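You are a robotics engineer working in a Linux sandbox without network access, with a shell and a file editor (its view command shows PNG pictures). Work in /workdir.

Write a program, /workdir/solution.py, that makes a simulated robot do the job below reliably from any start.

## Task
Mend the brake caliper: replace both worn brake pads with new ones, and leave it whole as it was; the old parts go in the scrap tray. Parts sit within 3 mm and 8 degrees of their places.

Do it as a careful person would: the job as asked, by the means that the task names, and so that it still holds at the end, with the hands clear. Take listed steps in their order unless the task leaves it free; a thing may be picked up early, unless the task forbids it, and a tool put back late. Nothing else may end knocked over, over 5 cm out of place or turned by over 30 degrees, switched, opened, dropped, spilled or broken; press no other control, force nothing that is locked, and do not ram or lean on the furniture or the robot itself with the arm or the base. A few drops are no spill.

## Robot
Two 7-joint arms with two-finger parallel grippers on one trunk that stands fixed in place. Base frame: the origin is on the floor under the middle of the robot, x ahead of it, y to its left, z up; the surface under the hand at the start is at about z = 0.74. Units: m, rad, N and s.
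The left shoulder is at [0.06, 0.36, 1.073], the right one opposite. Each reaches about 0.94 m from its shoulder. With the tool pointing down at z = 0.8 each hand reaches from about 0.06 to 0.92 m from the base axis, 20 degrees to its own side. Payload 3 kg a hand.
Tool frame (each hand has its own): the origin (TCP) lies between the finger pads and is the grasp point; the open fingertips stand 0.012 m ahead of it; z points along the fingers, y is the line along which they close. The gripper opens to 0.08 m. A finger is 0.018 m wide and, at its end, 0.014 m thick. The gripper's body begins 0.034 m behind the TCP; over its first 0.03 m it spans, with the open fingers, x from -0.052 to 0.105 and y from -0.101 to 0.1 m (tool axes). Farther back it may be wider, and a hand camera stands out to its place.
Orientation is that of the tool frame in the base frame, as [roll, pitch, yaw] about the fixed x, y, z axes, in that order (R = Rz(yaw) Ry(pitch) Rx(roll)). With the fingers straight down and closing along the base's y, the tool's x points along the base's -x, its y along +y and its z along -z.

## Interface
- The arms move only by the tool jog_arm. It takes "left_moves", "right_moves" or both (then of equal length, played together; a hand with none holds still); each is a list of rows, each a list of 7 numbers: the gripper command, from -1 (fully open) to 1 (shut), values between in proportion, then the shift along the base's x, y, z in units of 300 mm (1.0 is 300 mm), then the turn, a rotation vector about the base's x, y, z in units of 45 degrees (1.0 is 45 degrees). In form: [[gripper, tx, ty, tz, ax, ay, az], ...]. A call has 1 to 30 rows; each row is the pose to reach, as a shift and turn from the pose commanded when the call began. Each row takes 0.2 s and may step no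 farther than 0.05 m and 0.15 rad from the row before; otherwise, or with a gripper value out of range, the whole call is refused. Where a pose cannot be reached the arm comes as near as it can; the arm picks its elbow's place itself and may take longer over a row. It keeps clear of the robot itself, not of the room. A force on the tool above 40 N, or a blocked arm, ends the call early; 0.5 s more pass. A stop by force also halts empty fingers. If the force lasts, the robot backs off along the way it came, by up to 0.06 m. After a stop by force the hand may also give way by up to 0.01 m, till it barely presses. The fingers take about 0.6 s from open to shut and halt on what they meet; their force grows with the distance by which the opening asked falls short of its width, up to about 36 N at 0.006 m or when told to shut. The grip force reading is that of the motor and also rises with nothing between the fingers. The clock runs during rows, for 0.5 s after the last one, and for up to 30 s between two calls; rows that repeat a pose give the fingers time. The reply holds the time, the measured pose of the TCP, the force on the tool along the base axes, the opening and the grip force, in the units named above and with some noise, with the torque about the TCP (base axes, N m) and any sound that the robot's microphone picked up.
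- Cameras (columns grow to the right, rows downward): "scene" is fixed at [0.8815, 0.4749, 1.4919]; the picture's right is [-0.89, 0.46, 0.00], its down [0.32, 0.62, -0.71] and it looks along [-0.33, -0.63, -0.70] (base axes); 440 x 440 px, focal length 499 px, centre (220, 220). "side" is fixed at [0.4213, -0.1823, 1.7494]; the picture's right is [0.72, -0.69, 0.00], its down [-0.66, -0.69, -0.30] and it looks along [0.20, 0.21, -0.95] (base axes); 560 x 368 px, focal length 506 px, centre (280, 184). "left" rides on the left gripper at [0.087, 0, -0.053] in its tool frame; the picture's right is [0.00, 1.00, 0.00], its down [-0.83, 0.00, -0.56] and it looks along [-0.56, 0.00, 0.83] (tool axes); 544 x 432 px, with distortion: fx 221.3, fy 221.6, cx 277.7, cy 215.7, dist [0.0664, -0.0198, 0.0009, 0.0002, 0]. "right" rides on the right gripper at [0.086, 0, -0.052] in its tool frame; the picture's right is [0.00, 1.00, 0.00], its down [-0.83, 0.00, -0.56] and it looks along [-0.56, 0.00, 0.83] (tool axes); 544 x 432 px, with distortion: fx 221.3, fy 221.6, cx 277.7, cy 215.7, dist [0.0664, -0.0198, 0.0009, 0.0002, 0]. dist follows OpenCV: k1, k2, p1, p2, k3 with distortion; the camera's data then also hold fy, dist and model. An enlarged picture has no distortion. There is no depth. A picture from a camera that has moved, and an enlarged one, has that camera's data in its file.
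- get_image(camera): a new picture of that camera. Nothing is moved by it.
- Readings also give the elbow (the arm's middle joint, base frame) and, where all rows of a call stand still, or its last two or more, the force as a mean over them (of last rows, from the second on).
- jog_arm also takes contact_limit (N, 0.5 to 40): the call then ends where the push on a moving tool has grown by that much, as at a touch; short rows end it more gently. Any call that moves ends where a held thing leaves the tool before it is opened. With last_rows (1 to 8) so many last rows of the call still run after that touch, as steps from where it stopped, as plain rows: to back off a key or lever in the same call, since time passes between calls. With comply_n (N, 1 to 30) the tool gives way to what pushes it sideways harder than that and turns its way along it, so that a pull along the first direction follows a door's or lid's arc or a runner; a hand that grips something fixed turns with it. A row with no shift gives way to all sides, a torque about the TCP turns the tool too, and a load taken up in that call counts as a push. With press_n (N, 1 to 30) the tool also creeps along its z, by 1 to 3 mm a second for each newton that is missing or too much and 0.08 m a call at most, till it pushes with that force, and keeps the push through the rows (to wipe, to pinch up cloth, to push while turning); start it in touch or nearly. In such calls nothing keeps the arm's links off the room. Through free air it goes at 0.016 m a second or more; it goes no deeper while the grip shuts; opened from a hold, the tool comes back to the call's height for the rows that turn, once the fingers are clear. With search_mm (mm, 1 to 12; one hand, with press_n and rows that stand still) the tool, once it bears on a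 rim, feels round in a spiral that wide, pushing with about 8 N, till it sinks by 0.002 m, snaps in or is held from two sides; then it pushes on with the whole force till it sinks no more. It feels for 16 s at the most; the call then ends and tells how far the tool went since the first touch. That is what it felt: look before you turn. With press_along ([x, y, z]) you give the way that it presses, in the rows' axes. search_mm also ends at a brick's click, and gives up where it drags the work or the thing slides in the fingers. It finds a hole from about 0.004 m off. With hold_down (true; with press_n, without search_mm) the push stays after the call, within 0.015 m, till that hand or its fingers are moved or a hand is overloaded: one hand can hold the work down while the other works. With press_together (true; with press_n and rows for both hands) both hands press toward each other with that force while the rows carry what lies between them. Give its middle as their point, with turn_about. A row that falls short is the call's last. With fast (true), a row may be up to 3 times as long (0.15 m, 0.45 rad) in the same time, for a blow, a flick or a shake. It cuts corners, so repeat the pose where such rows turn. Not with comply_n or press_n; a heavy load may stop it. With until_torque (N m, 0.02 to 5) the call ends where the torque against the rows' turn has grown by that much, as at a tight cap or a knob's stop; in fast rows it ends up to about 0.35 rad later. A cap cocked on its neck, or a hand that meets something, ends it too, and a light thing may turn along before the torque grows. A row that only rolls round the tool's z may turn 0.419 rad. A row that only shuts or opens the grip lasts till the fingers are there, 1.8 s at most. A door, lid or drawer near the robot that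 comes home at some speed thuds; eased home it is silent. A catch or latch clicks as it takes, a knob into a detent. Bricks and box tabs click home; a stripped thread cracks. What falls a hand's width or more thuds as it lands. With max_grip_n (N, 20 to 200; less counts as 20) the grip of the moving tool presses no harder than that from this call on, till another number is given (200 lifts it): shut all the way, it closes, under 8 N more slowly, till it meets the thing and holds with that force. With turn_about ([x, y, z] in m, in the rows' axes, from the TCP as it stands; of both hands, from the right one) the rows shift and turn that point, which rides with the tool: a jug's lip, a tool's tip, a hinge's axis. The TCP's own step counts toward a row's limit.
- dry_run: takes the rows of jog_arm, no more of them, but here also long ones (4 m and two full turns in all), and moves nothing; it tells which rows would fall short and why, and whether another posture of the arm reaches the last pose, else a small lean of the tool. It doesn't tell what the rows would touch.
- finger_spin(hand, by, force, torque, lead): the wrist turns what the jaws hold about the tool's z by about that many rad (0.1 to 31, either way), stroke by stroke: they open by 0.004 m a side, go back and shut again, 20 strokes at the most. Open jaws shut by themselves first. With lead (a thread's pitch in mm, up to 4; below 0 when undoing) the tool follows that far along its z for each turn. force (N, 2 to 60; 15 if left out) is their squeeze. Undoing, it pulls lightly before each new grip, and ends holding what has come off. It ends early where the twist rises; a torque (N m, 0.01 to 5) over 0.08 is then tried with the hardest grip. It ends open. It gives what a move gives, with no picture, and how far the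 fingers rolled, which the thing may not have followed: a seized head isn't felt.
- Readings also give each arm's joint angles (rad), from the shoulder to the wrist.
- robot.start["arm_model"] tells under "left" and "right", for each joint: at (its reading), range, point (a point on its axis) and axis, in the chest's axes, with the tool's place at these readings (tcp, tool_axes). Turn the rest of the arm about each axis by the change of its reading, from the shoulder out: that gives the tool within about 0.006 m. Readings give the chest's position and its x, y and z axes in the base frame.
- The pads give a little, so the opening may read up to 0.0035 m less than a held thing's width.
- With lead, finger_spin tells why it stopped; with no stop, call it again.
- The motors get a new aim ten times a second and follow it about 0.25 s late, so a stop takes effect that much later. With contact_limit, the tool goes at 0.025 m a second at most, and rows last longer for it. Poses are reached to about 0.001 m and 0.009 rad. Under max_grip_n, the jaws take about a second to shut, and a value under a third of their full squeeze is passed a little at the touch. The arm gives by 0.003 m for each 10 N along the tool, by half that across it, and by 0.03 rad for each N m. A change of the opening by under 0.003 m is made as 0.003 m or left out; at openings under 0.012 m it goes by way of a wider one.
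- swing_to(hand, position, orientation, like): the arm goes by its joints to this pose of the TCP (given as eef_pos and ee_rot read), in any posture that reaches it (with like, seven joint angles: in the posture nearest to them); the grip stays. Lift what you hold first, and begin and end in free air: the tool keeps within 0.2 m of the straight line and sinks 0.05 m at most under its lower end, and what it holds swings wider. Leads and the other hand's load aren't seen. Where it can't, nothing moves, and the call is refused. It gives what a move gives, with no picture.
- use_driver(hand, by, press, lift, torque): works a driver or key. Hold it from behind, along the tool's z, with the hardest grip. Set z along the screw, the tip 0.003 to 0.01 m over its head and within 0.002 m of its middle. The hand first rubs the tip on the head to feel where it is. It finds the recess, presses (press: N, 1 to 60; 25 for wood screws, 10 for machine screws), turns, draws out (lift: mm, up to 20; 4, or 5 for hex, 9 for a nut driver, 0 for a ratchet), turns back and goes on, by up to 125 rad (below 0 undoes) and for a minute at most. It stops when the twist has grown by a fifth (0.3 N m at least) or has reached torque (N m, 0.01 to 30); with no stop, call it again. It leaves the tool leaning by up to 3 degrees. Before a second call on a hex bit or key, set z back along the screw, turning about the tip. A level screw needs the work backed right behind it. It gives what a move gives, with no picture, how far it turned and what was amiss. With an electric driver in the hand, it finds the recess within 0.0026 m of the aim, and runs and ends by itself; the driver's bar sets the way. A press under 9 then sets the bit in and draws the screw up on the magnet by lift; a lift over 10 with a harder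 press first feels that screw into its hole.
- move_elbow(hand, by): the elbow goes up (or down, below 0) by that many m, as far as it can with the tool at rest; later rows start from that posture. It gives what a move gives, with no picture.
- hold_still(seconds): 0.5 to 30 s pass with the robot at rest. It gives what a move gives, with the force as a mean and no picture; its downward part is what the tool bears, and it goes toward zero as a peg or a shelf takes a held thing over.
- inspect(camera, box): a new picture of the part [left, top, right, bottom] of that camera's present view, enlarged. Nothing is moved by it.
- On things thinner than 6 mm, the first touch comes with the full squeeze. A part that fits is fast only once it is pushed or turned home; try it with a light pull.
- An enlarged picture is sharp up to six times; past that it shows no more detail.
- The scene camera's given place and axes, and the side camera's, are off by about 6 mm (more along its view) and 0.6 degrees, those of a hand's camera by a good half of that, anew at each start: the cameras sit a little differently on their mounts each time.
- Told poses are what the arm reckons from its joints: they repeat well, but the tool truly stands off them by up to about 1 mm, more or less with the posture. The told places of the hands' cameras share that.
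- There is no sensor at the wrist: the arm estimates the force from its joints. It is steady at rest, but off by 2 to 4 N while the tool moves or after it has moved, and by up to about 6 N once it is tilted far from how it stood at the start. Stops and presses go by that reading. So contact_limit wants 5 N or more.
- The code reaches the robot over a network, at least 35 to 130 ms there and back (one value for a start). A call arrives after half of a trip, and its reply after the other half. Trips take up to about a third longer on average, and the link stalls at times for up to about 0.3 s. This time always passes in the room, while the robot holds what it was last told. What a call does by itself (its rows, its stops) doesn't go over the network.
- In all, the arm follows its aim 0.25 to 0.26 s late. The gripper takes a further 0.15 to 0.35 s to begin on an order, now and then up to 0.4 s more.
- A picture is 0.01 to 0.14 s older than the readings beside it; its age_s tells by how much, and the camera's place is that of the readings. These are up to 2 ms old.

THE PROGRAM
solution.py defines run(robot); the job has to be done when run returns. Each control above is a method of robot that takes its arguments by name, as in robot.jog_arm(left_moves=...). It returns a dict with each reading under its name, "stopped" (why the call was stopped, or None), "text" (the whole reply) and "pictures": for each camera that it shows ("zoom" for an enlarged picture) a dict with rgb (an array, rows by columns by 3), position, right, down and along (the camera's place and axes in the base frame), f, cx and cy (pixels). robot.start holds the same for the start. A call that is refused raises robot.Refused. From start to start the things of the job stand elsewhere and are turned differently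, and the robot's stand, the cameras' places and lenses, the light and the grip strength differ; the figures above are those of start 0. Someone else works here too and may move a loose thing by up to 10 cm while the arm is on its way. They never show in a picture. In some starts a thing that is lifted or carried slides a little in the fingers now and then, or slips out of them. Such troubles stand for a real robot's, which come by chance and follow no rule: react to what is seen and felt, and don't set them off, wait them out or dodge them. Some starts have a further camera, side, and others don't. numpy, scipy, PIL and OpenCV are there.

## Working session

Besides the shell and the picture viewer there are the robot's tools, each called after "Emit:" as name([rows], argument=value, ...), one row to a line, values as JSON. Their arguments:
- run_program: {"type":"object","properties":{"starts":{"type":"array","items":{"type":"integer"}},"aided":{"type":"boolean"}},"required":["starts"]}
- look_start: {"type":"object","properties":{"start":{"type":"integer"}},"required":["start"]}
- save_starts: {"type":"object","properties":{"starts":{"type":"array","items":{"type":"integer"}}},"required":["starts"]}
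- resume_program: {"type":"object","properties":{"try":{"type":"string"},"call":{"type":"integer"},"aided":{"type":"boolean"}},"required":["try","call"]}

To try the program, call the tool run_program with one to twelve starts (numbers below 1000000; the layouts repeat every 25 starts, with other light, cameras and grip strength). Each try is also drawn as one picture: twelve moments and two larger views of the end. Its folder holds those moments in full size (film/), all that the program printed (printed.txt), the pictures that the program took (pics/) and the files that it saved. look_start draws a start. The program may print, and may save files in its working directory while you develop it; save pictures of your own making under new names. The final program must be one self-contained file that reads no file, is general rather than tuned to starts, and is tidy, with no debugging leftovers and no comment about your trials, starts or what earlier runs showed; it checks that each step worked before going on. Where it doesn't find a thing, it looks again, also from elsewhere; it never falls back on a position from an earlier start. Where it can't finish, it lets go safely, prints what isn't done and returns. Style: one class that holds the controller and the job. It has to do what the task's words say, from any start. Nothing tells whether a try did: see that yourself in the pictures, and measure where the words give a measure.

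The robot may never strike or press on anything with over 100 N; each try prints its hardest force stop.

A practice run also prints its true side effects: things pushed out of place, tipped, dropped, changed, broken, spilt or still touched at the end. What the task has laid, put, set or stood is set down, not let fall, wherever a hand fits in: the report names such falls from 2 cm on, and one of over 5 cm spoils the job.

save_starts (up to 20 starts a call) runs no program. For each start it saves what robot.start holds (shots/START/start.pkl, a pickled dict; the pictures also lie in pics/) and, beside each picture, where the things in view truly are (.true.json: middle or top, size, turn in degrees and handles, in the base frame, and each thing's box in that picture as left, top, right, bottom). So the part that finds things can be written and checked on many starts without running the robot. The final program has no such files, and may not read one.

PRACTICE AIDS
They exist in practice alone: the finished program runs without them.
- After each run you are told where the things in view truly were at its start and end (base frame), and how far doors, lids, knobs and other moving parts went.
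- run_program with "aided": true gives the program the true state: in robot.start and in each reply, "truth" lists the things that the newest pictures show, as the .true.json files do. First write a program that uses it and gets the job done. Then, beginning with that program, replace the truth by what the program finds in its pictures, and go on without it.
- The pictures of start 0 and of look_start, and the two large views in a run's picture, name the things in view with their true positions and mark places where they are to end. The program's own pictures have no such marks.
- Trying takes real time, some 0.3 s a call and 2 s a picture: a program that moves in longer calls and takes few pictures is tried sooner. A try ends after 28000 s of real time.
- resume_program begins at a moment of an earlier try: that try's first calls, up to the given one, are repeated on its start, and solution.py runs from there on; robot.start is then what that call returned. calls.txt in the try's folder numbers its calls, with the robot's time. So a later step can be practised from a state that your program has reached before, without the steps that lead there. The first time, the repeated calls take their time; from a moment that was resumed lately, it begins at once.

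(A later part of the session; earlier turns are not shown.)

```bash
cd /workdir; sed -n 1,420p job.py
```

```text
"""Replace both worn pads of a brake caliper and put the old ones in the scrap tray.

Lengths are in mm and angles in degrees; a pose is a 4 x 4 matrix. Things are picked out by their
colour and then measured by fitting edge models to the pictures of the hand cameras. The caliper's
frame lies in the middle of its top face, with x along the pad pin, from head to tip.
"""
from contextlib import suppress
from types import SimpleNamespace

import cv2
import numpy as np
from numpy.linalg import inv, norm
from scipy.spatial import ConvexHull
from scipy.spatial.transform import Rotation


# ---------------------------------------------------------------------------------------- poses

def poses(rows):
    """Poses from rows of x, y, z and turns about the fixed x, y, z axes."""
    rows = np.asarray(rows, float)
    result = np.tile(np.eye(4), (len(rows), 1, 1))
    result[:, :3, :3] = Rotation.from_euler('xyz', rows[:, 3:], degrees=True).as_matrix()
    result[:, :3, 3] = rows[:, :3]
    return result


def pose(x=0, y=0, z=0, rx=0, ry=0, rz=0):
    return poses([[x, y, z, rx, ry, rz]])[0]


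def apply(frame, points):
    return np.asarray(points, float) @ frame[:3, :3].T + frame[:3, 3]


def heading(frame):
    """Turn of a frame about the vertical, read from its y axis."""
    return np.degrees(np.arctan2(-frame[0, 1], frame[1, 1]))


def roll(frame):
    """Turn of a frame about its own y axis, away from upright."""
    return np.degrees(np.arctan2(-frame[2, 0], frame[2, 2]))


def difference(target, start):
    """Shift and rotation vector, along the base axes, that take start to target."""
    turn = Rotation.from_matrix(target[:3, :3] @ start[:3, :3].T).as_rotvec(degrees=True)
    return target[:3, 3] - start[:3, 3], turn


def displaced(start, shift, turn):
    result = np.eye(4)
    result[:3, :3] = Rotation.from_rotvec(turn, degrees=True).as_matrix() @ start[:3, :3]
    result[:3, 3] = start[:3, 3] + shift
    return result


def raised(frame, height):
    return pose(z=height) @ frame


def at_level(frame, level):
    return raised(frame, level - frame[2, 3])


def camera_pose(picture):
    axes = np.stack([picture['right'], picture['down'], picture['along']], 1)
    return displaced(np.eye(4), np.asarray(picture['position']) * 1000,
                     Rotation.from_matrix(axes).as_rotvec(degrees=True))


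# --------------------------------------------------------------------------------------- shapes

def prism(outline, axis, low, high):
    return np.concatenate([np.insert(np.asarray(outline, float), axis, end, 1) for end in (low, high)])


def box(xs, ys, zs):
    return np.array([(x, y, z) for x in xs for y in ys for z in zs], float)


def polygon(radius, sides, centre=(0, 0), phase=0):
    angles = np.radians(phase) + 2 * np.pi * np.arange(sides) / sides
    return np.stack([np.cos(angles), np.sin(angles)], 1) * radius + centre


def mirrored(half):
    return np.concatenate([half, np.multiply(half, (-1, 1))])


def rounded(half_x, half_y, radius, steps=3):
    """Rectangle with each corner cut in so many steps."""
    corner = polygon(radius, 4 * steps, (half_x - radius, half_y - radius))[:steps + 1]
    return mirrored(np.concatenate([corner, corner * (1, -1)]))


def slab(half_x, half_y, radius, bottom, top, edge):
    """Rounded block whose top edge is rounded too."""
    levels = [(0, bottom), (0, top - edge), (0.3 * edge, top - 0.3 * edge), (edge, top)]
    return np.concatenate([np.insert(rounded(half_x - inset, half_y - inset, radius - inset), 2, z, 1)
                           for inset, z in levels])


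def shape(sharp=(), smooth=(), bulk=(), lines=()):
    """Edge model of convex solids, each given by its corners.

    Sharp solids show their outline and their creases, smooth ones their outline alone, and bulk
    only hides what lies behind it. Lines are edges that show from everywhere.
    """
    hulls = [ConvexHull(corners) for corners in (*sharp, *smooth, *bulk)]
    planes = [np.unique(hull.equations.round(5), axis=0) for hull in hulls]
    edges = [(*np.asarray(ends, float), np.zeros(3), np.zeros(3), False) for ends in lines]
    for number, hull in enumerate(hulls[:len(sharp) + len(smooth)]):
        for face, corner in np.argwhere(hull.neighbors > np.arange(len(hull.neighbors))[:, None]):
            one, other = hull.equations[[face, hull.neighbors[face, corner]], :3]
            if one @ other < 0.9995:
                ends = hull.points[np.delete(hull.simplices[face], corner)]
                edges.append((*ends, one, other, number < len(sharp) and one @ other < 0.8))
    samples = []
    for start, end, one, other, crease in edges:
        length = norm(end - start)
        count = int(3 * np.sqrt(length))
        samples += [(*start + (end - start) * (k + 0.5) / count, *(end - start) / length,
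                     *one, *other, crease) for k in range(count)]
    table = np.reshape(samples, (-1, 13))
    touching = sum((table[:, :3] @ faces[:, :3].T + faces[:, 3]).max(1) < 0.02 for faces in planes)
    table = table[np.broadcast_to(touching, len(table)) < 2]
    return SimpleNamespace(points=table[:, :3], directions=table[:, 3:6], planes=planes,
                           normals=table[:, 6:12].reshape(-1, 2, 3), creases=table[:, 12] > 0)


def pad_shape(face, *bulk):
    """Origin in the backing plate, level with the caliper's top when seated; the lining faces +x."""
    plate = prism(mirrored([(21.95, -2), (21.95, -35.2), (19.5, -37.7)]), 0, -1.77, 1.77)
    tab = prism(mirrored([(6, 19), (9.95, 15), (9.95, -2.2)]), 0, -1.77, 1.77)
    hole = prism(polygon(4.37, 12, (0, 9.2)), 0, -1.83, 1.83)
    lining = prism([(1.8, -33), (face, -34), (face, -7.7), (1.8, -6.7)], 1, -17.6, 17.6)
    return shape(sharp=[plate, tab, hole, lining], bulk=bulk)


def touches(body, placed, points, margin):
    local = apply(inv(placed), points)
    return any((local @ faces[:, :3].T + faces[:, 3]).max(1).min() < margin for faces in body.planes)


def finger_edges(width):
    edges = [[(8.96, 9.31, -4), (8.96, 9.31, 7)], [(8.96, 14.25, -4), (8.96, 14.16, 7)],
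             [(7, 8.17, -5.43), (-7, 8.17, -5.43)], [(6.71, 1.5, 11.49), (6.71, 12, 11.49)],
             [(-8.54, 1.5, -5.43), (-8.54, 7, -5.43)]]
    return shape(lines=[np.add(edge, (0, width / 2, 0)) * (1, side, 1) for edge in edges for side in SIDES])


def gripper_bulk(width):
    tip = box((-9, 9), (0, 15), (-6, 12.2))
    root = prism([(7.5, -5), (17, -5), (28, -22), (28, -36), (16, -36)], 0, -10, 10)
    fingers = [(solid + (0, width / 2, 0)) * (1, side, 1) for solid in (tip, root) for side in SIDES]
    return shape(bulk=[*fingers, box((-30, 19), (-105, 105), (-90, -33))])


SIDES = (-1, 1)
CALIPER = shape(
    sharp=[*(prism(polygon(4.17, 6, (48 * i, 72.9 * j), 30), 2, -62.55, -58.5) for i in SIDES for j in SIDES),
           *(prism(polygon(5.8, 6, (32 * i, -9.95)), 0, -47.4, -44) for i in SIDES),
           *(prism(mirrored([(5.07, -0.1), (6.6, -4.7), (6.6, -13)]), 1, 20.4 * i, 22.65 * i) for i in SIDES),
           *(prism(mirrored([(3.5, 16.2), (6.53, 13.2), (6.53, 0.05)]), 0, 17 * i, 24 * i) for i in SIDES),
           prism(polygon(4.3, 12, (0, 9)), 0, -24.1, -24.05)],
    smooth=[slab(59.9, 84.75, 10, -68.4, -62.6, 0.25)],
    bulk=[*(prism(mirrored([(46, 12.2 * i), (46, 35 * i), (37.5, 43.5 * i)])[:, ::-1], 2, -30, -0.1) for i in SIDES),
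          *(box((-12.2, 12.2), (22.7 * i, 45.6 * i), (-30, -0.2)) for i in SIDES),
          prism(rounded(43.6, 46.1, 8.4, 1), 2, -50, -22), box((-8, 14), (-64, 64), (-62.5, -24)),
          box((24, 38), (-45, -32), (-1, 18)), box((-47, 47), (-17, 17), (-42, -8)),
          box((-43, 43), (-37, 37), (-54, -22))])
COVER = shape(smooth=[prism(rounded(41.9, 30.96, 4, 1), 2, 0, 21), slab(41.65, 30.83, 3.75, 21.05, 24.2, 0.85),
                      slab(21.3, 6.2, 1.5, 24.2, 35.3, 0.7)],
              lines=box((-38.9, 38.9), (-28, 28), (-0.05,))[[(0, 1), (1, 3), (3, 2), (2, 0)], :])
PIN = shape(sharp=[prism(polygon(5.95, 12), 0, -12.4, 0)],
            smooth=[np.concatenate([prism(polygon(2.52, 12), 0, -0.1, 46.6), prism(polygon(0.96, 12), 0, 49, 50)])])
SPRING = shape(
    sharp=[prism(np.multiply([(12.1, 1.9), (14, 9.9), (17, 13), (23.1, 13), (26.1, 9.9), (26.1, 1.9)], (i, 1)),
                 0, -6.55, 6.55) for i in SIDES],
    smooth=[box((-6.55, 6.55), (-26, 26), (0, 2))])
WORN_PAD, NEW_PAD = pad_shape(3.9), pad_shape(7.34)
RACKED_PAD = pad_shape(7.34, box((-8, 14), (-27, 27), (-46, -20)))
TRAY = shape(sharp=[prism(rounded(65, 85, 10), 2, 0, 28)])


# --------------------------------------------------------------------------------------- vision

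def project(view, points):
    """Pixels of points given in the camera's frame."""
    return points[..., :2] / np.maximum(points[..., 2:], 1) * view.focal + view.centre


def hidden(body, placed, points, eye, margin):
    """Which of the points the body hides from the eye."""
    points, eye = apply(inv(placed), points), apply(inv(placed), eye)
    result = np.zeros(len(points), bool)
    for faces in body.planes:
        slope = (eye - points) @ faces[:, :3].T + 1e-12
        cut = (margin - points @ faces[:, :3].T - faces[:, 3]) / slope
        result |= np.where(slope < 0, cut, 0).max(1).clip(0) < np.where(slope > 0, cut, 1).min(1).clip(None, 1)
    return result


def visible_edges(view, body, placed, others):
    """Points and directions, in the body's frame, of the edges that show in the view."""
    eye = view.eye[:3, 3]
    rays = apply(inv(placed), eye) - body.points
    rays /= norm(rays, axis=1, keepdims=True)
    facing = np.einsum('nkj,nj->nk', body.normals, rays)
    shown = (facing.prod(1) <= 0) | (body.creases & (facing.min(1) > 0.15))
    shown &= np.abs((body.directions * rays).sum(1)) < 0.995
    pixels = project(view, apply(inv(view.eye) @ placed, body.points))
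    shown &= ((pixels > 5) & (pixels < np.subtract(view.rgb.shape[1::-1], 6))).all(1)
    for other, where, margin in [(body, placed, -0.03), *((*other, 0.3) for other in others)]:
        shown[shown] = ~hidden(other, where, apply(placed, body.points[shown]), eye, margin)
    return body.points[shown], body.directions[shown]


def edge_pixels(view, points, directions, seen):
    """Pixels and unit tangents of edge samples whose frame has the pose `seen` in the camera."""
    pixels = project(view, apply(seen, points))
    tangents = project(view, apply(seen, points + 0.1 * directions)) - pixels
    return pixels, tangents / (norm(tangents, axis=1, keepdims=True) + 1e-9)


def edge_map(view, blur):
    """Edge strength and direction (as a doubled angle), spread over about `blur` pixels."""
    blur = max(round(blur), 0.5)
    if blur not in view.maps:
        gx, gy = cv2.Sobel(view.soft, -1, 1, 0) / 8, cv2.Sobel(view.soft, -1, 0, 1) / 8
        doubled = np.dstack([(gx * gx - gy * gy).sum(2), 2 * (gx * gy).sum(2)])
        doubled = cv2.GaussianBlur(doubled, (0, 0), 1.0)
        doubled /= norm(doubled, axis=2, keepdims=True) + 0.06
        view.maps[blur] = np.pad(cv2.GaussianBlur(doubled, (0, 0), blur), ((1, 1), (1, 1), (0, 0)))
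    return view.maps[blur]


def edge_scores(view, body, others, typical, trials, blur):
    """How well (up to 1) the body's edges lie on those of the picture, for poses near a typical one."""
    points, directions = visible_edges(view, body, typical, others)
    stride = len(points) // 200 + 1
    points, directions = points[::stride], directions[::stride]
    seen = inv(view.eye) @ typical
    _, tangents = edge_pixels(view, points, directions, seen)
    doubled = 2 * np.arctan2(tangents[:, 0], -tangents[:, 1])
    field = edge_map(view, blur * view.focal / max(seen[2, 3], 50))
    trials = (inv(view.eye) @ trials).astype(np.float32)
    placed = (trials[:, :3, :3] @ points.T.astype(np.float32) + trials[:, :3, 3:]).transpose(0, 2, 1)
    pixels = np.rint(project(view, placed) + 1).astype(int)
    found = field[pixels[..., 1].clip(0, len(field) - 1), pixels[..., 0].clip(0, field.shape[1] - 1)]
    return (found[..., 0] @ np.cos(doubled) + found[..., 1] @ np.sin(doubled)) / (len(points) + 10)


def nearest_edges(view, points, directions, seen, radius):
    """For each edge sample the picture's edge within about `radius` mm: pixel, normal per mm, weight."""
    pixels, tangents = edge_pixels(view, points, directions, seen)
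    normals = tangents[:, ::-1] * (-1, 1)
    scale = view.focal / np.median(apply(seen, points)[:, 2])
    reach = int(np.ceil(max(2, radius * scale))) + 1
    across, along = np.arange(-reach - 1, reach + 2), np.arange(-3, 4)
    grid = (pixels[:, None, None] + across[:, None, None] * normals[:, None, None]
            + along[:, None] * tangents[:, None, None])
    strips = cv2.remap(view.soft, grid.reshape(len(points), -1, 2).astype(np.float32), None,
                       cv2.INTER_LINEAR, borderMode=cv2.BORDER_REPLICATE)
    profile = strips.reshape(len(points), len(across), len(along), 3).mean(2)
    slope = norm(profile[:, 2:] - profile[:, :-2], axis=2) / 2
    before, here, after, across = slope[:, :-2], slope[:, 1:-1], slope[:, 2:], across[2:-2]
    merit = ((here >= after) & (here > before)) * np.sqrt(here) * np.exp(-0.5 * (across / (0.6 * reach)) ** 2)
    best = np.arange(len(points)), merit.argmax(1)
    fraction = 0.5 * (before - after)[best] / np.minimum((before - 2 * here + after)[best], -1e-6)
    weights = np.clip((here[best] - 0.08) / 0.4, 0, 1) * (merit[best] > 0)
    return pixels + (across[best[1]] + fraction.clip(-1, 1))[:, None] * normals, normals / scale, weights


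def refine(sights, place, start, sigma):
    """Robust least squares that lays model edges on picture edges.

    A sight is a view with edge points and directions; place(x) gives each sight's pose in its
    camera. The parameters x are expected within about sigma of zero.
    """
    x, prior = np.array(start, float), 1 / np.maximum(sigma, 1e-3) ** 2
    used = [k for k, (_, points, _) in enumerate(sights) if len(points)]
    for radius in (1.0, 0.7, 0.5, 0.4) if used else ():
        matches = [nearest_edges(*sights[k], place(x)[k], radius) for k in used]

        def misfit(values):
            seen = place(values)
            return np.concatenate([((project(sights[k][0], apply(seen[k], sights[k][1])) - pixels) * normals).sum(1)
                                   for k, (pixels, normals, _) in zip(used, matches)])

        errors, step = misfit(x), np.zeros(len(x))
        slopes = np.stack([(misfit(x + nudge) - errors) / 1e-3 for nudge in 1e-3 * np.eye(len(x))], 1)
        strengths = np.concatenate([weights for _, _, weights in matches]) / 0.4 ** 2
        for _ in range(6):
            weighted = slopes.T * strengths / (1 + ((errors + slopes @ step) / (0.4 * radius)) ** 2) ** 2
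            step = np.linalg.solve(weighted @ slopes + np.diag(prior), -weighted @ errors - prior * x)
        x += step
    return x


def fit(looks, guess, pivot, spread):
    """Pose that best explains the looks (view, body, things in the way), and its score.

    It is sought within +-spread of the guess: three shifts along and three turns about the axes
    of the pivot frame.
    """
    spread, local = np.array(spread, float), inv(pivot) @ guess
    size = norm(apply(local, looks[0][1].points), axis=1).mean()
    unit = np.repeat([1, np.degrees(1 / size)], 3)
    random = np.random.default_rng(0)

    def placed(rows):
        return pivot @ poses(rows) @ local

    def rate(rows, typical, blur):
        scores = np.mean([edge_scores(*look, placed([typical])[0], placed(rows), blur) for look in looks], 0)
        return scores * (1 - 0.02 * ((rows / np.maximum(spread, 1e-3)) ** 2).sum(1))

    volume = np.prod(np.maximum(spread / unit, 1))
    count = int(np.clip(min(6 * volume, 600 * volume ** 0.43), 300, 400000))
    trials = random.uniform(-1, 1, (count, 6)) * spread
    scores = np.concatenate([rate(batch, np.zeros(6), 1.2) for batch in np.array_split(trials, count // 20000 + 1)])
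    ranked, results = trials[np.argsort(-scores)[:5000]], []
    while len(ranked) and len(results) < 6 + count // 25000:
        best = ranked[0]
        ranked = ranked[norm((ranked - best) / unit, axis=1) > 3]
        for blur in (1.0, 0.6, 0.35, 0.2):
            trials = best + random.normal(size=(400, 6)) * np.minimum(1.2 * blur * unit, spread / 2)
            trials = np.vstack([best, trials.clip(-spread, spread)])
            scores = rate(trials, best, blur)
            best = trials[scores.argmax()]
        results.append((scores.max(), best))
    best = max(results, key=lambda result: result[0])[1]
    sights = [(view, *visible_edges(view, body, placed([best])[0], others)) for view, body, others in looks]
    best = refine(sights, lambda x: [inv(look[0].eye) @ placed([x])[0] for look in looks], best, spread / 2)
    return placed([best])[0], rate(best[None], best, 0)[0]


def make_view(picture, arm, width):
    """An enlarged picture with the arm's best knowledge of where its camera and fingers were."""
    told = camera_pose(picture)
    return SimpleNamespace(
        rgb=picture['rgb'], soft=cv2.GaussianBlur(np.sqrt(picture['rgb'].astype(np.float32) + 4), (0, 0), 0.7),
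        maps={}, focal=picture['f'], centre=np.array([picture['cx'], picture['cy']]) - 0.5,
        told=told, eye=told @ arm.camera_error, tool=told @ inv(arm.mount), width=width)


def sampled(view, image, points):
    """Values of an image at those of the points that lie in the view."""
    pixels = np.rint(project(view, apply(inv(view.eye), points))).astype(int)
    columns, rows = pixels[((pixels >= 0) & (pixels < image.shape[1::-1])).all(1)].T
    return image[rows, columns]


def tints(view, bench):
    """Blueness and redness of each pixel, taken against those of the bench in front of the robot."""
    logs = np.log(cv2.GaussianBlur(view.rgb, (0, 0), 0.8) + 4.0)
    logs -= np.median(sampled(view, logs, box(range(480, 680, 10), range(-600, 600, 10), (bench,))), 0)
    return np.dstack([logs[..., 2] - logs[..., 0], logs[..., 0] - logs[..., 1]])


def patches(view, tint, colours, grid, areas):
    """Middles of the patches of these colours on a level grid of 1 mm, if their area is within limits."""
    likeness = np.max([np.exp(-(norm(tint - hue, axis=2) / (0.12 + 0.2 * norm(hue))) ** 2) for hue in colours], 0)
    pixels = project(view, apply(inv(view.eye), grid)).astype(np.float32)
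    plan, found = cv2.blur(cv2.remap(likeness, pixels, None, cv2.INTER_LINEAR), (3, 3)), []
    for least in (0.55, 0.25):
        for outline in cv2.findContours(np.uint8(plan > least), cv2.RETR_EXTERNAL, cv2.CHAIN_APPROX_SIMPLE)[0]:
            (column, row), sides, _ = cv2.minAreaRect(outline)
            spot = grid[0, 0] + (column, row, 0)
            if areas[0] < np.prod(sides) < areas[1] and all(norm(spot - other) > 8 for other in found):
                found.append(spot)
    return found


def right_side_up(view, placed):
    """Whether a new pad shows grey where this pose turns its lining to the camera, and blue where it does not."""
    red, _, blue = sampled(view, view.rgb, apply(placed, box((1.8,), range(-9, 10), range(-26, -14)))).sum(0)
    return (blue < 1.3 * red) == (apply(inv(placed), view.eye[:3, 3])[0] > 0)


def gripper_in(view):
    return gripper_bulk(view.width), view.tool


def calibrate(finger_views, caliper_views, guess, bodies):
    """True pose of a hand camera within its told pose, and the caliper's pose as that arm sees it."""
    first = finger_views[0]
    looks = [(view, finger_edges(view.width), []) for view in finger_views]
    apparent, finger_score = fit(looks, first.tool, first.tool, (9, 9, 12, 0, 0, 0))
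    shift = (inv(first.told) @ first.tool @ inv(apparent) @ first.eye)[:3, 3]
    for view in finger_views + caliper_views:
        view.eye = view.told @ pose(*shift)
    sights = [(view, *visible_edges(view, body, view.tool, [])) for view, body, _ in looks]

    def blockers(view, body, where):
        return [gripper_in(view), *((other, where @ seat) for other, seat in bodies if other is not body)]

    looks = [(view, CALIPER, blockers(view, CALIPER, guess)) for view in caliper_views]
    rough, caliper_score = fit(looks, guess, guess, (9, 9, 9, 0, 0, 3))
    seats = [(view, body, seat) for view in caliper_views for body, seat in bodies if body is CALIPER or body is COVER]
    sights += [(view, *visible_edges(view, body, rough @ seat, blockers(view, body, rough)))
               for view, body, seat in seats]

    def place(x):
        error, caliper = pose(*x[:6]), rough @ pose(*x[6:9], rz=x[9])
        return ([inv(view.told @ error) @ view.tool for view in finger_views]
                + [inv(view.told @ error) @ caliper @ seat for view, _, seat in seats])

    x = refine(sights, place, np.r_[shift, np.zeros(7)], np.array([4, 4, 4, 0.25, 0.25, 0.25, 3, 3, 3, 1]))
    return pose(*x[:6]), rough @ pose(*x[6:9], rz=x[9]), min(finger_score, caliper_score)


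# --------------------------------------------------------------------------------------- things

DOWN = pose(ry=180)             # the tool with its fingers down, closing along y
UP = np.array([0.0, 0.0, 1.0])
SHOULDER = np.array([60, 360])  # the left one, seen from above
```

```bash
cd /workdir; sed -n 420,830p job.py
```

```text
SHOULDER = np.array([60, 360])  # the left one, seen from above
AHEAD = (650, 0)                # where the search for the caliper begins
BENCH_BELOW = 70                # the bench lies so far under the caliper's top
LANE = -125                     # loads cross the bench so far in front of the caliper's middle
CLEARING = pose(-205, 50, -BENCH_BELOW)     # open bench, where a fallen part is taken to be gripped anew
PAD_FOOT = (0, 0, -37.7)
FINGERTIPS = box((-8.75, 8.75), (-10, 10), (12,))
HAND = np.concatenate([box(range(-30, 31, 10), range(-100, 101, 10), (-34, -64)),
                       box((-53,), range(-100, 101, 10), (-47, -64)), box((60, 105), range(-40, 41, 10), (-57,)),
                       *(np.insert(polygon(55, 16), 2, z, 1) for z in range(-80, -260, -20))])
BACKSTAGE = shape(bulk=[prism([(105, -70), (205, 200), (400, 200), (400, -70)], 1, -400, 400)])  # keep out
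ASKEW = (15, 15, 12, 22, 28, 24)    # how far a part that has fallen is sought from its last place
ALL_ROUND, HALF_ROUND = range(0, 360, 30), range(-75, 90, 30)
ATTEMPTS, SEARCHES = 14, 3      # how often a step is begun, and a lost part sought, at the most

# Blueness and redness against the bench.
STEEL_BLUE, BRIGHT_BLUE, RED, GREY, RUST = (0.93, -0.47), (1.35, -0.55), (-0.55, 0.62), (0.38, -0.15), (-0.2, 0.15)


def thing(name, body, middle, radius, colours, areas, rests, turns, seen=0.38, **more):
    """Description and state of a thing.

    Rests are the ways it can lie on the bench, each a body as it shows there and its pose over
    the spot; turns are the headings to try; seen is the least edge score that counts as a find.
    """
    return SimpleNamespace(name=name, body=body, shown=body, middle=middle, radius=radius, colours=colours,
                           areas=areas, rests=rests, turns=turns, seen=seen, pose=None, near=AHEAD, seated=False,
                           dropped=False, searches=0, **more)


def loose_part(*description, seat, grip, depth, width, opening, lift=35, strays=(np.eye(4),), **more):
    """A thing that has a seat on the caliper.

    It is taken with the TCP `depth` above its grip point, where it is `width` wide, and comes
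    free after its lift. Strays are the ways it may have turned or shifted when it was dropped.
    """
    return thing(*description, seat=seat, grip=grip, depth=depth, width=width, opening=opening, lift=lift,
                 strays=strays, in_hand=None, park=None, misses=0, **more)


def pad(name, body, lining, colours, rests, side, **more):
    rests = [*rests, *((body, pose(z=height, ry=angle) @ pose(z=12))
                       for height, angle in ((1.77, -90), (lining, 90), (26, 0), (22, -45), (22, 45)))]
    tipped = [pose(0, -12 * way, -6, rx=42 * way) @ pose(z=12) for way in SIDES]
    return loose_part(name, body, (0, 0, -12), 50, colours, (200, 5000), rests, ALL_ROUND, side=side,
                      seat=pose(9.75 * side, rz=90 + 90 * side), grip=(0, 0, 15.5), depth=0, width=19.5,
                      opening=30, lift=60, strays=[pose(), *tipped], **more)


def middle_of(item, where=None):
    return apply(item.pose if where is None else where, item.middle)


def wrapped(angle, centre):
    return (angle - centre + 180) % 360 - 180 + centre


class CaliperRepair:
    """Drives the two arms through the repair. A step that fails raises RuntimeError."""

    def __init__(self, robot):
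        self.robot, self.reply, self.troubles = robot, robot.start, (RuntimeError, ValueError, robot.Refused)
        self.left, self.right = self.arms = self.make_arm('left', 1), self.make_arm('right', -1)
        self.bench, self.work_area = 740.0, ((400, 950), (-480, 480))
        self.caliper = thing('caliper', CALIPER, (0, 0, -64), 130, [STEEL_BLUE], (9000, 40000),
                             [(CALIPER, pose(z=BENCH_BELOW))], (-25, 0, 25))
        self.tray = thing('scrap tray', TRAY, (0, 0, 20), 130, [RED], (9000, 45000), [(TRAY, pose())],
                          HALF_ROUND, seen=0.58)
        tumbles = [pose(z=height, rx=rx, ry=ry) @ pose(z=-18) for height, rx, ry in (
            (18, 0, 0), (17.3, 0, 180), (19, -25, 180), (19, 25, 180), (42, 0, -90), (42, 0, 90))]
        self.cover = loose_part('dust cover', COVER, (0, 0, 18), 70, [GREY], (1500, 14000),
                                [(COVER, tumbled) for tumbled in tumbles], HALF_ROUND, seat=pose(),
                                grip=(0, 0, 12), depth=6, width=61.6, opening=80)
        self.pin = loose_part('pad pin', PIN, (18, 0, 0), 50, [GREY], (150, 1500), [(PIN, pose(-18, 0, 5.5, ry=4))],
                              ALL_ROUND, seat=pose(-24.5, 0, 9), grip=(-10.5, 0, 0), depth=7.3, width=10.7,
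                              opening=14, strays=[pose(), pose(-20), pose(-40)])
        rolls = [pose(z=6.5, ry=angle) @ pose(z=-6.5) for angle in (0, 90, -90, 180)]
        self.spring = loose_part('pad spring', SPRING, (0, 0, 6.5), 50, [GREY], (250, 2500),
                                 [(SPRING, rolled) for rolled in rolls], HALF_ROUND, seat=pose(), grip=(0, 0, 6.5),
                                 depth=10.5, width=52.6, opening=66, strays=rolls)
        self.worn = [pad(f'{name} worn pad', WORN_PAD, 3.9, [GREY, RUST], [], side, seen=0.33)
                     for name, side in (('near', -1), ('far', 1))]
        tab_only = NEW_PAD, pose(7, 0, 1.77, ry=-90)    # lining up, a new pad shows blue just at its tab
        self.new = [pad(f'{name} new pad', NEW_PAD, 7.34, [BRIGHT_BLUE], [(RACKED_PAD, pose(z=46)), tab_only], side)
                    for name, side in (('far', 1), ('near', -1))]
        self.pads = self.worn + self.new
        self.parts = [self.cover, self.pin, self.spring, *self.pads]
        for part in self.parts:
            part.seated = part not in self.new

    def make_arm(self, name, side):
        picture = self.robot.start['pictures'][name]
        arm = SimpleNamespace(name=name, side=side, lens=picture, opening=80, held=None, held_width=0,
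                              grip=None, lean=0, camera_error=np.eye(4), caliper=None)
        arm.aim = self.tool(arm)
        arm.mount = inv(arm.aim) @ camera_pose(picture)
        return arm

    # ----------------------------------------------------------------------------------- motion

    def tool(self, arm):
        return pose(*np.multiply(self.reply[f'{arm.name}_eef_pos'], 1000),
                    *np.degrees(self.reply[f'{arm.name}_ee_rot']))

    def width(self, arm):
        return self.reply[f'{arm.name}_grip_width'] * 1000

    @staticmethod
    def rows(arm, targets):
        """Rows for the robot, in which a turn goes on past half a circle instead of jumping back."""
        rows, last = [], np.zeros(3)
        for target in targets:
            shift, turn = difference(target, arm.aim)
            last = turn * (1 - 360 / norm(turn)) if norm(turn - last) > 180 else turn
            rows.append([1 - arm.opening / 40, *map(float, shift / 300), *map(float, last / 45)])
        return {f'{arm.name}_moves': rows}

    def detour(self, arm, target):
        """The pose halfway, if one is needed to turn the wrist the way that it has room for."""
        start, end = (wrapped(heading(frame), -72 * arm.side) for frame in (arm.aim, target))
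        x, y, z = (arm.aim[:3, 3] + target[:3, 3]) / 2
        return [pose(x, y, max(z, self.safe_level(arm)), rz=(start + end) / 2) @ DOWN] * int(abs(end - start) > 120)

    def reaches(self, arm, *targets):
        path = [*self.detour(arm, targets[0]), *targets]
        return 'fall short' not in self.robot.dry_run(**self.rows(arm, path))['text']

    def move(self, arm, target, step=40, hold=0, **options):
        """Go straight, `step` mm a row. Tells whether a touch (contact_limit) ended the move."""
        shift, turn = difference(target, arm.aim)
        count = max(1, int(np.ceil(max(norm(shift) / step, norm(turn) / 7.5))))
        path = [displaced(arm.aim, shift * k / count, turn * k / count) for k in range(1, count + 1)]
        path += [target] * hold
        for first in range(0, len(path), 30):
            self.reply = self.robot.jog_arm(**self.rows(arm, path[first:first + 30]), **options)
            stopped, short = self.reply['stopped'], 'out of reach' in self.reply['text']
            arm.aim = self.tool(arm) if stopped or short else path[first:first + 30][-1]
            if stopped and 'left the tool' not in stopped and 'contact_limit' in options:
                return True
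            if stopped and ('left the tool' not in stopped or arm.held):
                raise RuntimeError(stopped)
            if stopped or short:
                break
        return False

    def shift(self, arm, vector, **options):
        return self.move(arm, pose(*vector) @ arm.aim, **options)

    def approach(self, arm, target, way):
        """Come up to the target along a way, taking out the error that friction leaves."""
        error = np.zeros((2, 3))
        for back in (8, 4, 0):
            wanted = pose(*-way * back) @ target
            self.move(arm, displaced(wanted, *error), step=20)
            error += 0.7 * np.array(difference(wanted, self.tool(arm)))
            if norm(error[0]) > 4:
                raise RuntimeError('the hand falls short of its aim')
        return displaced(target, *error)

    def open_to(self, arm, opening):
        arm.opening = opening
        self.move(arm, arm.aim, hold=3)

    @staticmethod
    def hang(arm, tool):
        """How far the hand and what it holds reach below the TCP."""
        load = apply(arm.held.in_hand, arm.held.body.points) if arm.held else FINGERTIPS
        return tool[2, 3] - apply(tool, np.concatenate([FINGERTIPS, HAND, load]))[:, 2].min()

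    def safe_level(self, arm, by_caliper=True):
        """Height of the TCP at which the hand and its load clear the caliper, or else the loose things."""
        height = BENCH_BELOW + (48 if self.cover.seated else 32) if by_caliper else 45
        return self.bench + height + max(self.hang(arm, arm.aim), self.hang(arm, DOWN))

    def route(self, arm, target):
        """Waypoints from above the tool to above the target. A load goes low along the lane, over bare bench."""
        ends = arm.aim, target
        if not arm.held:
            return [at_level(end, max(self.safe_level(arm), target[2, 3], end[2, 3])) for end in ends]
        places = [apply(inv(arm.caliper), end[:3, 3]) for end in ends]
        low = self.safe_level(arm, norm(difference(*ends)[1]) > 30)
        levels = [max(end[2, 3], self.safe_level(arm) if x > LANE + 25 and abs(y) < 150 else low)
                  for end, (x, y, _) in zip(ends, places)]
        if abs(places[0][1] - places[1][1]) < 100:
            return [at_level(end, max(levels)) for end in ends]
        legs = []
        for end, (x, _, _), level in zip(ends, places, levels):
            front = pose(*arm.caliper[:3, 0] * min(0, LANE - x)) @ end
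            legs.append([at_level(end, level), at_level(front, level), at_level(front, low)])
        return legs[0] + legs[1][::-1]

    def mind_elbow(self, arm):
        """Raise the elbow if it has swung out sideways, past both the shoulder and the hand."""
        if self.reply[f'{arm.name}_elbow'][1] * 1000 * arm.side > max(SHOULDER[1] + 22, arm.aim[1, 3] * arm.side):
            self.reply = self.robot.move_elbow(hand=arm.name, by=0.1)
            arm.aim = self.tool(arm)

    def glide(self, arm, target, **options):
        """Move through free air. A wide tilt, which can throw the elbow out, is made in stages."""
        stages = 1 + int(norm(difference(target, arm.aim)[1][:2]) / 15)
        start, (shift, turn) = arm.aim, difference(target, arm.aim)
        for share in np.linspace(0, 1, stages + 1)[1:]:
            goal = displaced(start, shift * share, turn * share)
            if self.move(arm, goal, step=40 if norm(shift[:2]) > 20 else 18, **options):
                raise RuntimeError('the hand met something on its way')
            self.mind_elbow(arm)

    def travel(self, arm, target, wary=False):
        """Rise, cross over and come down; if wary, slowly and ready to stop at a touch."""
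        shift, turn = difference(target, arm.aim)
        waypoints = self.route(arm, target) if norm(shift[:2]) > 20 or norm(turn) > 30 else []
        for waypoint in (*waypoints, target):
            for goal in (*self.detour(arm, waypoint), waypoint):
                if norm(difference(goal, arm.aim)) > (0.01 if goal is target else 2):
                    self.glide(arm, goal, **({'contact_limit': 12} if wary and goal is target else {}))

    def with_room(self, arm, part, pivot, offset, floor, opening):
        """Tool pose at an offset from a pivot, with the fingers and their load above the floor; or None.

        It is slanted about the pivot's y axis as little as keeps the hand within reach, and clear
        of the bench, of what stands at its back and of all things but the part.
        """
        fingers = box((-5, 5), np.multiply(SIDES, opening / 2 + 7), (8, -2, -12))
        obstacles = [(BACKSTAGE, arm.caliper), *self.things_around(arm, part)]
        outward = pivot[:2, 3] - SHOULDER * (1, arm.side)
        most = np.clip((norm(outward) - 340) / 450, 0.06, 0.46)    # pointing farther out would flip the wrist over
        for slant in sorted(range(-180, 180, 6), key=abs):
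            target = pivot @ pose(ry=slant) @ offset
            target = raised(target, max(0, floor + self.hang(arm, target) - target[2, 3]))
            points = apply(target, np.concatenate([fingers, HAND, HAND - (0, 0, 24), HAND - (0, 0, 48)]))
            if (target[2, 2] < -0.25 and target[:2, 2] @ outward < most * norm(outward)
                    and apply(target, HAND)[:, 2].min() > floor + 2
                    and not any(touches(*other, points, 2.5) for other in obstacles)
                    and self.reaches(arm, target @ pose(z=-26), target)):
                return target
        return None

    def stand_by(self, arm):
        """Take the hand up and aside. If its wrist has flipped over, it swings back into its first posture."""
        target = pose(450, self.caliper.pose[1, 3] + 340 * arm.side, self.bench + 300) @ DOWN
        if self.flipped(arm):
            self.move(arm, at_level(arm.aim, target[2, 3]))
            self.reply = self.robot.swing_to(hand=arm.name, position=list(target[:3, 3] / 1000),
                                             orientation=[np.pi, 0, np.pi],
                                             like=self.robot.start[f'{arm.name}_joint angles'])
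            arm.aim = self.tool(arm)
        self.travel(arm, target)

    def flipped(self, arm):
        return abs(self.reply[f'{arm.name}_joint angles'][4]) > 1.9

    def use(self, arm):
        """Get an arm ready for work, with the other one out of the way."""
        self.stand_by(self.right if arm is self.left else self.left)
        if self.flipped(arm):
            self.stand_by(arm)
        if arm.caliper is None:
            self.prepare(arm)

    # ----------------------------------------------------------------------------------- seeing

    def look(self, arm, point=None, radius=0):
        """An enlarged picture of what lies within the radius of a point, or the whole view."""
        size = np.array(arm.lens['rgb'].shape[1::-1])
        centre, half = size / 2, size * 0.49
        if point is not None:
            seen = apply(inv(self.tool(arm) @ arm.mount @ arm.camera_error), point)
            scale = arm.lens['f'] / max(seen[2], 30)
            half = size * np.clip(radius * scale / size[1], 0.085, 0.49)
            centre = np.clip(seen[:2] * scale + (arm.lens['cx'], arm.lens['cy']), half, size - half)
        reply = self.robot.inspect(camera=arm.name, box=[*map(float, centre - half), *map(float, centre + half)])
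        return make_view(reply['pictures']['zoom'], arm, self.width(arm))

    def place_of(self, arm, item, caliper=None):
        """Where the arm expects a thing; None if that is not known."""
        if caliper is None:
            caliper = self.caliper.pose if arm.caliper is None else arm.caliper
        if item is self.caliper:
            return caliper
        if item is arm.held:
            return self.tool(arm) @ item.in_hand
        return caliper @ item.seat if item.seated else item.pose

    def things_around(self, arm, item, caliper=None):
        """Bodies and poses of the caliper and its parts, but for this one."""
        things = [(other.body, self.place_of(arm, other, caliper))
                  for other in (self.caliper, *self.parts) if other is not item]
        return [(body, where) for body, where in things if where is not None]

    def measure(self, arm, view, item, guess, spread, pivot=None, body=None):
        """Pose and score of a thing near the guess. Turns are about its middle unless a pivot is given."""
        others = [gripper_in(view), *self.things_around(arm, item, guess if item is self.caliper else None)]
        if pivot is None:
            pivot = pose(*middle_of(item, guess), rz=heading(guess))
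        found, score = fit([(view, body or item.body, others)], guess, pivot, spread)
        if item in self.pads:
            eye = apply(inv(found), view.eye[:3, 3])
            edge_on = abs(eye[0]) < 0.25 * norm(eye)
            twin = any(norm(middle_of(other) - middle_of(item, found)) < 8
                       for other in self.pads if other is not item and other.pose is not None)
            score *= not (edge_on or twin)
        return found, score

    def likely(self, arm, view, part, body, placed):
        """Whether a fallen part would be mostly in view at this pose, and shows the right colour."""
        shown, whole = (len(visible_edges(view, body, placed, others)[0])
                        for others in (self.things_around(arm, part), []))
        return shown > whole / 2 and (body is not NEW_PAD or right_side_up(view, placed))

    def recognise(self, arm, item, spot):
        """Score, pose and body that best explain what shows at a spot, of the ways the thing can rest there."""
        view = self.look(arm, spot, item.radius * 1.3)
        eye, floor, best = view.eye[:3, 3], self.bench, (0, None, None)

        def sighted(level):
            return eye + (spot - eye) * (level - eye[2]) / (spot[2] - eye[2])

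        if item.dropped and norm(apply(inv(arm.caliper), sighted(floor + BENCH_BELOW + 8))[:2]) < 52:
            floor += BENCH_BELOW
        spread = (item.radius / 4, item.radius / 4, *((10, 4, 23) if item.dropped else (4, 0, 4)), 16)
        for body, rest in item.rests if item.dropped else item.rests[:1]:
            x, y, _ = sighted(floor + middle_of(item, rest)[2])
            for turn in item.turns if best[0] < 0.65 else ():
                found, score = self.measure(arm, view, item, pose(x, y, floor, rz=turn) @ rest, spread, body=body)
                if score > best[0] and (not item.dropped or self.likely(arm, view, item, body, found)):
                    best = score, found, body
        return best

    def scan(self, arm, item):
        """Look for a thing in the arm's whole view, first near its last place, and not where others lie."""
        level = self.bench + middle_of(item, item.rests[0][1])[2]
        grid = np.stack(np.meshgrid(*(np.arange(*limits) for limits in self.work_area), level), -1)[:, :, 0]
        view = self.look(arm)
        spots = patches(view, tints(view, self.bench), item.colours, grid, item.areas)
        for part in self.parts:
            if part is not item and part is not arm.held and part.pose is not None:
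                place = project(view, apply(inv(view.eye), middle_of(part)))
                spots = [spot for spot in spots if norm(project(view, apply(inv(view.eye), spot)) - place) > 25]
        spots.sort(key=lambda spot: norm(spot[:2] - item.near[:2]))
        best = 0
        for spot in spots[:5]:
            score, found, body = self.recognise(arm, item, spot)
            merit = score - norm(spot[:2] - item.near[:2]) / 2500
            if score > item.seen + 0.05 and merit > best:
                best, item.pose, item.shown = merit, found, body
            if best > item.seen + 0.12:
                break
        return best > 0

    def find(self, arm, item, examine):
        """Examine a thing at its last place; if it is not there, look for it from several sides."""
        item.pose = self.place_of(arm, item)
        if item.pose is not None:
            if examine(arm, item):
                return
            item.near, item.seated = middle_of(item), False
        for dx, dy in ((-40, 0), (-110, 90), (-110, -90), (-170, 0), (0, 60), (0, -60)):
            eyrie = pose(max(item.near[0] + dx, 420), item.near[1] + dy, self.bench + 190) @ DOWN
            if self.reaches(arm, eyrie):
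                self.travel(arm, eyrie)
                if self.scan(arm, item) and examine(arm, item):
                    return
        item.pose, item.dropped, item.searches = None, item in self.parts, item.searches + 1
        raise RuntimeError(f'the {item.name} is nowhere to be seen')

    def survey(self):
        """Find the caliper, moving the hands only if it does not show from where they are."""
        if not any(self.scan(arm, self.caliper) for arm in self.arms):
            self.travel(self.left, pose(450, 380, self.bench + 310) @ DOWN)
            self.find(self.right, self.caliper, self.scan)
        x, y, top = self.caliper.pose[:3, 3]
        self.bench, self.work_area = top - BENCH_BELOW, ((x - 262, x + 100), (y - 480, y + 480))
        self.tray.near = (x, y - 250)
        for part in self.parts:
            part.pose, part.near = self.place_of(self.left, part), (x, y + 230)

    def prepare(self, arm):
        """Calibrate the arm's camera on its own fingers and on the caliper."""
        caliper = self.caliper.pose
        arm.lean = next((lean for lean in (0, 8, 16) if self.reaches(
            arm, *(caliper @ pose(25, 0, z, ry=-lean) @ DOWN for z in (90, 15)))), 24)
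        bodies = [(CALIPER, pose()), *((part.body, part.seat) for part in self.parts if part.seated)]
        for back in (150, 190, 120):
            self.travel(arm, caliper @ pose(-back, 90 * arm.side, 100) @ DOWN)
            finger_views, caliper_views, mounts = [], [], []
            for opening in (18, 45, 72):
                self.open_to(arm, opening)
                finger_views.append(self.look(arm, arm.aim[:3, 3], 22 + 0.45 * opening))
                mounts.append(inv(self.tool(arm)) @ finger_views[-1].told)
            for offset in ((-40, 70 * arm.side, 80), (-40, -30 * arm.side, 80), (0, 0, 70)):
                self.move(arm, caliper @ pose(*offset, ry=-arm.lean) @ DOWN, hold=1)
                caliper_views.append(self.look(arm, apply(caliper, (0, 0, -20)), 90))
                mounts.append(inv(self.tool(arm)) @ caliper_views[-1].told)
            mean = np.mean([difference(mount, arm.mount) for mount in mounts], 0)
            arm.mount = displaced(arm.mount, *mean)
            for view in finger_views + caliper_views:
                view.tool = view.told @ inv(arm.mount)
            camera_error, found, score = calibrate(finger_views, caliper_views, caliper, bodies)
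            if score > self.caliper.seen:
                arm.camera_error, arm.caliper, self.caliper.pose = camera_error, found, found
                self.bench = found[2, 3] - BENCH_BELOW
                return
        raise RuntimeError(f'the {arm.name} camera could not be calibrated')

    def choose_parking(self, arm):
        """Pick bare spots of the bench, with room for the hand, for the parts that go back in."""
        self.travel(arm, arm.caliper @ pose(-150, 240 * arm.side, 120) @ DOWN)
        view = self.look(arm)
        bare, square = norm(tints(view, self.bench), axis=2) < 0.3, box(range(-40, 41, 4), range(-40, 41, 4), (0,))
        spots = [arm.caliper @ pose(-185, y * arm.side, -BENCH_BELOW) for y in (280, 190, 370, 100, 10)]
        spots.sort(key=lambda spot: sampled(view, bare, apply(spot, square)).sum() < 0.9 * len(square))
```

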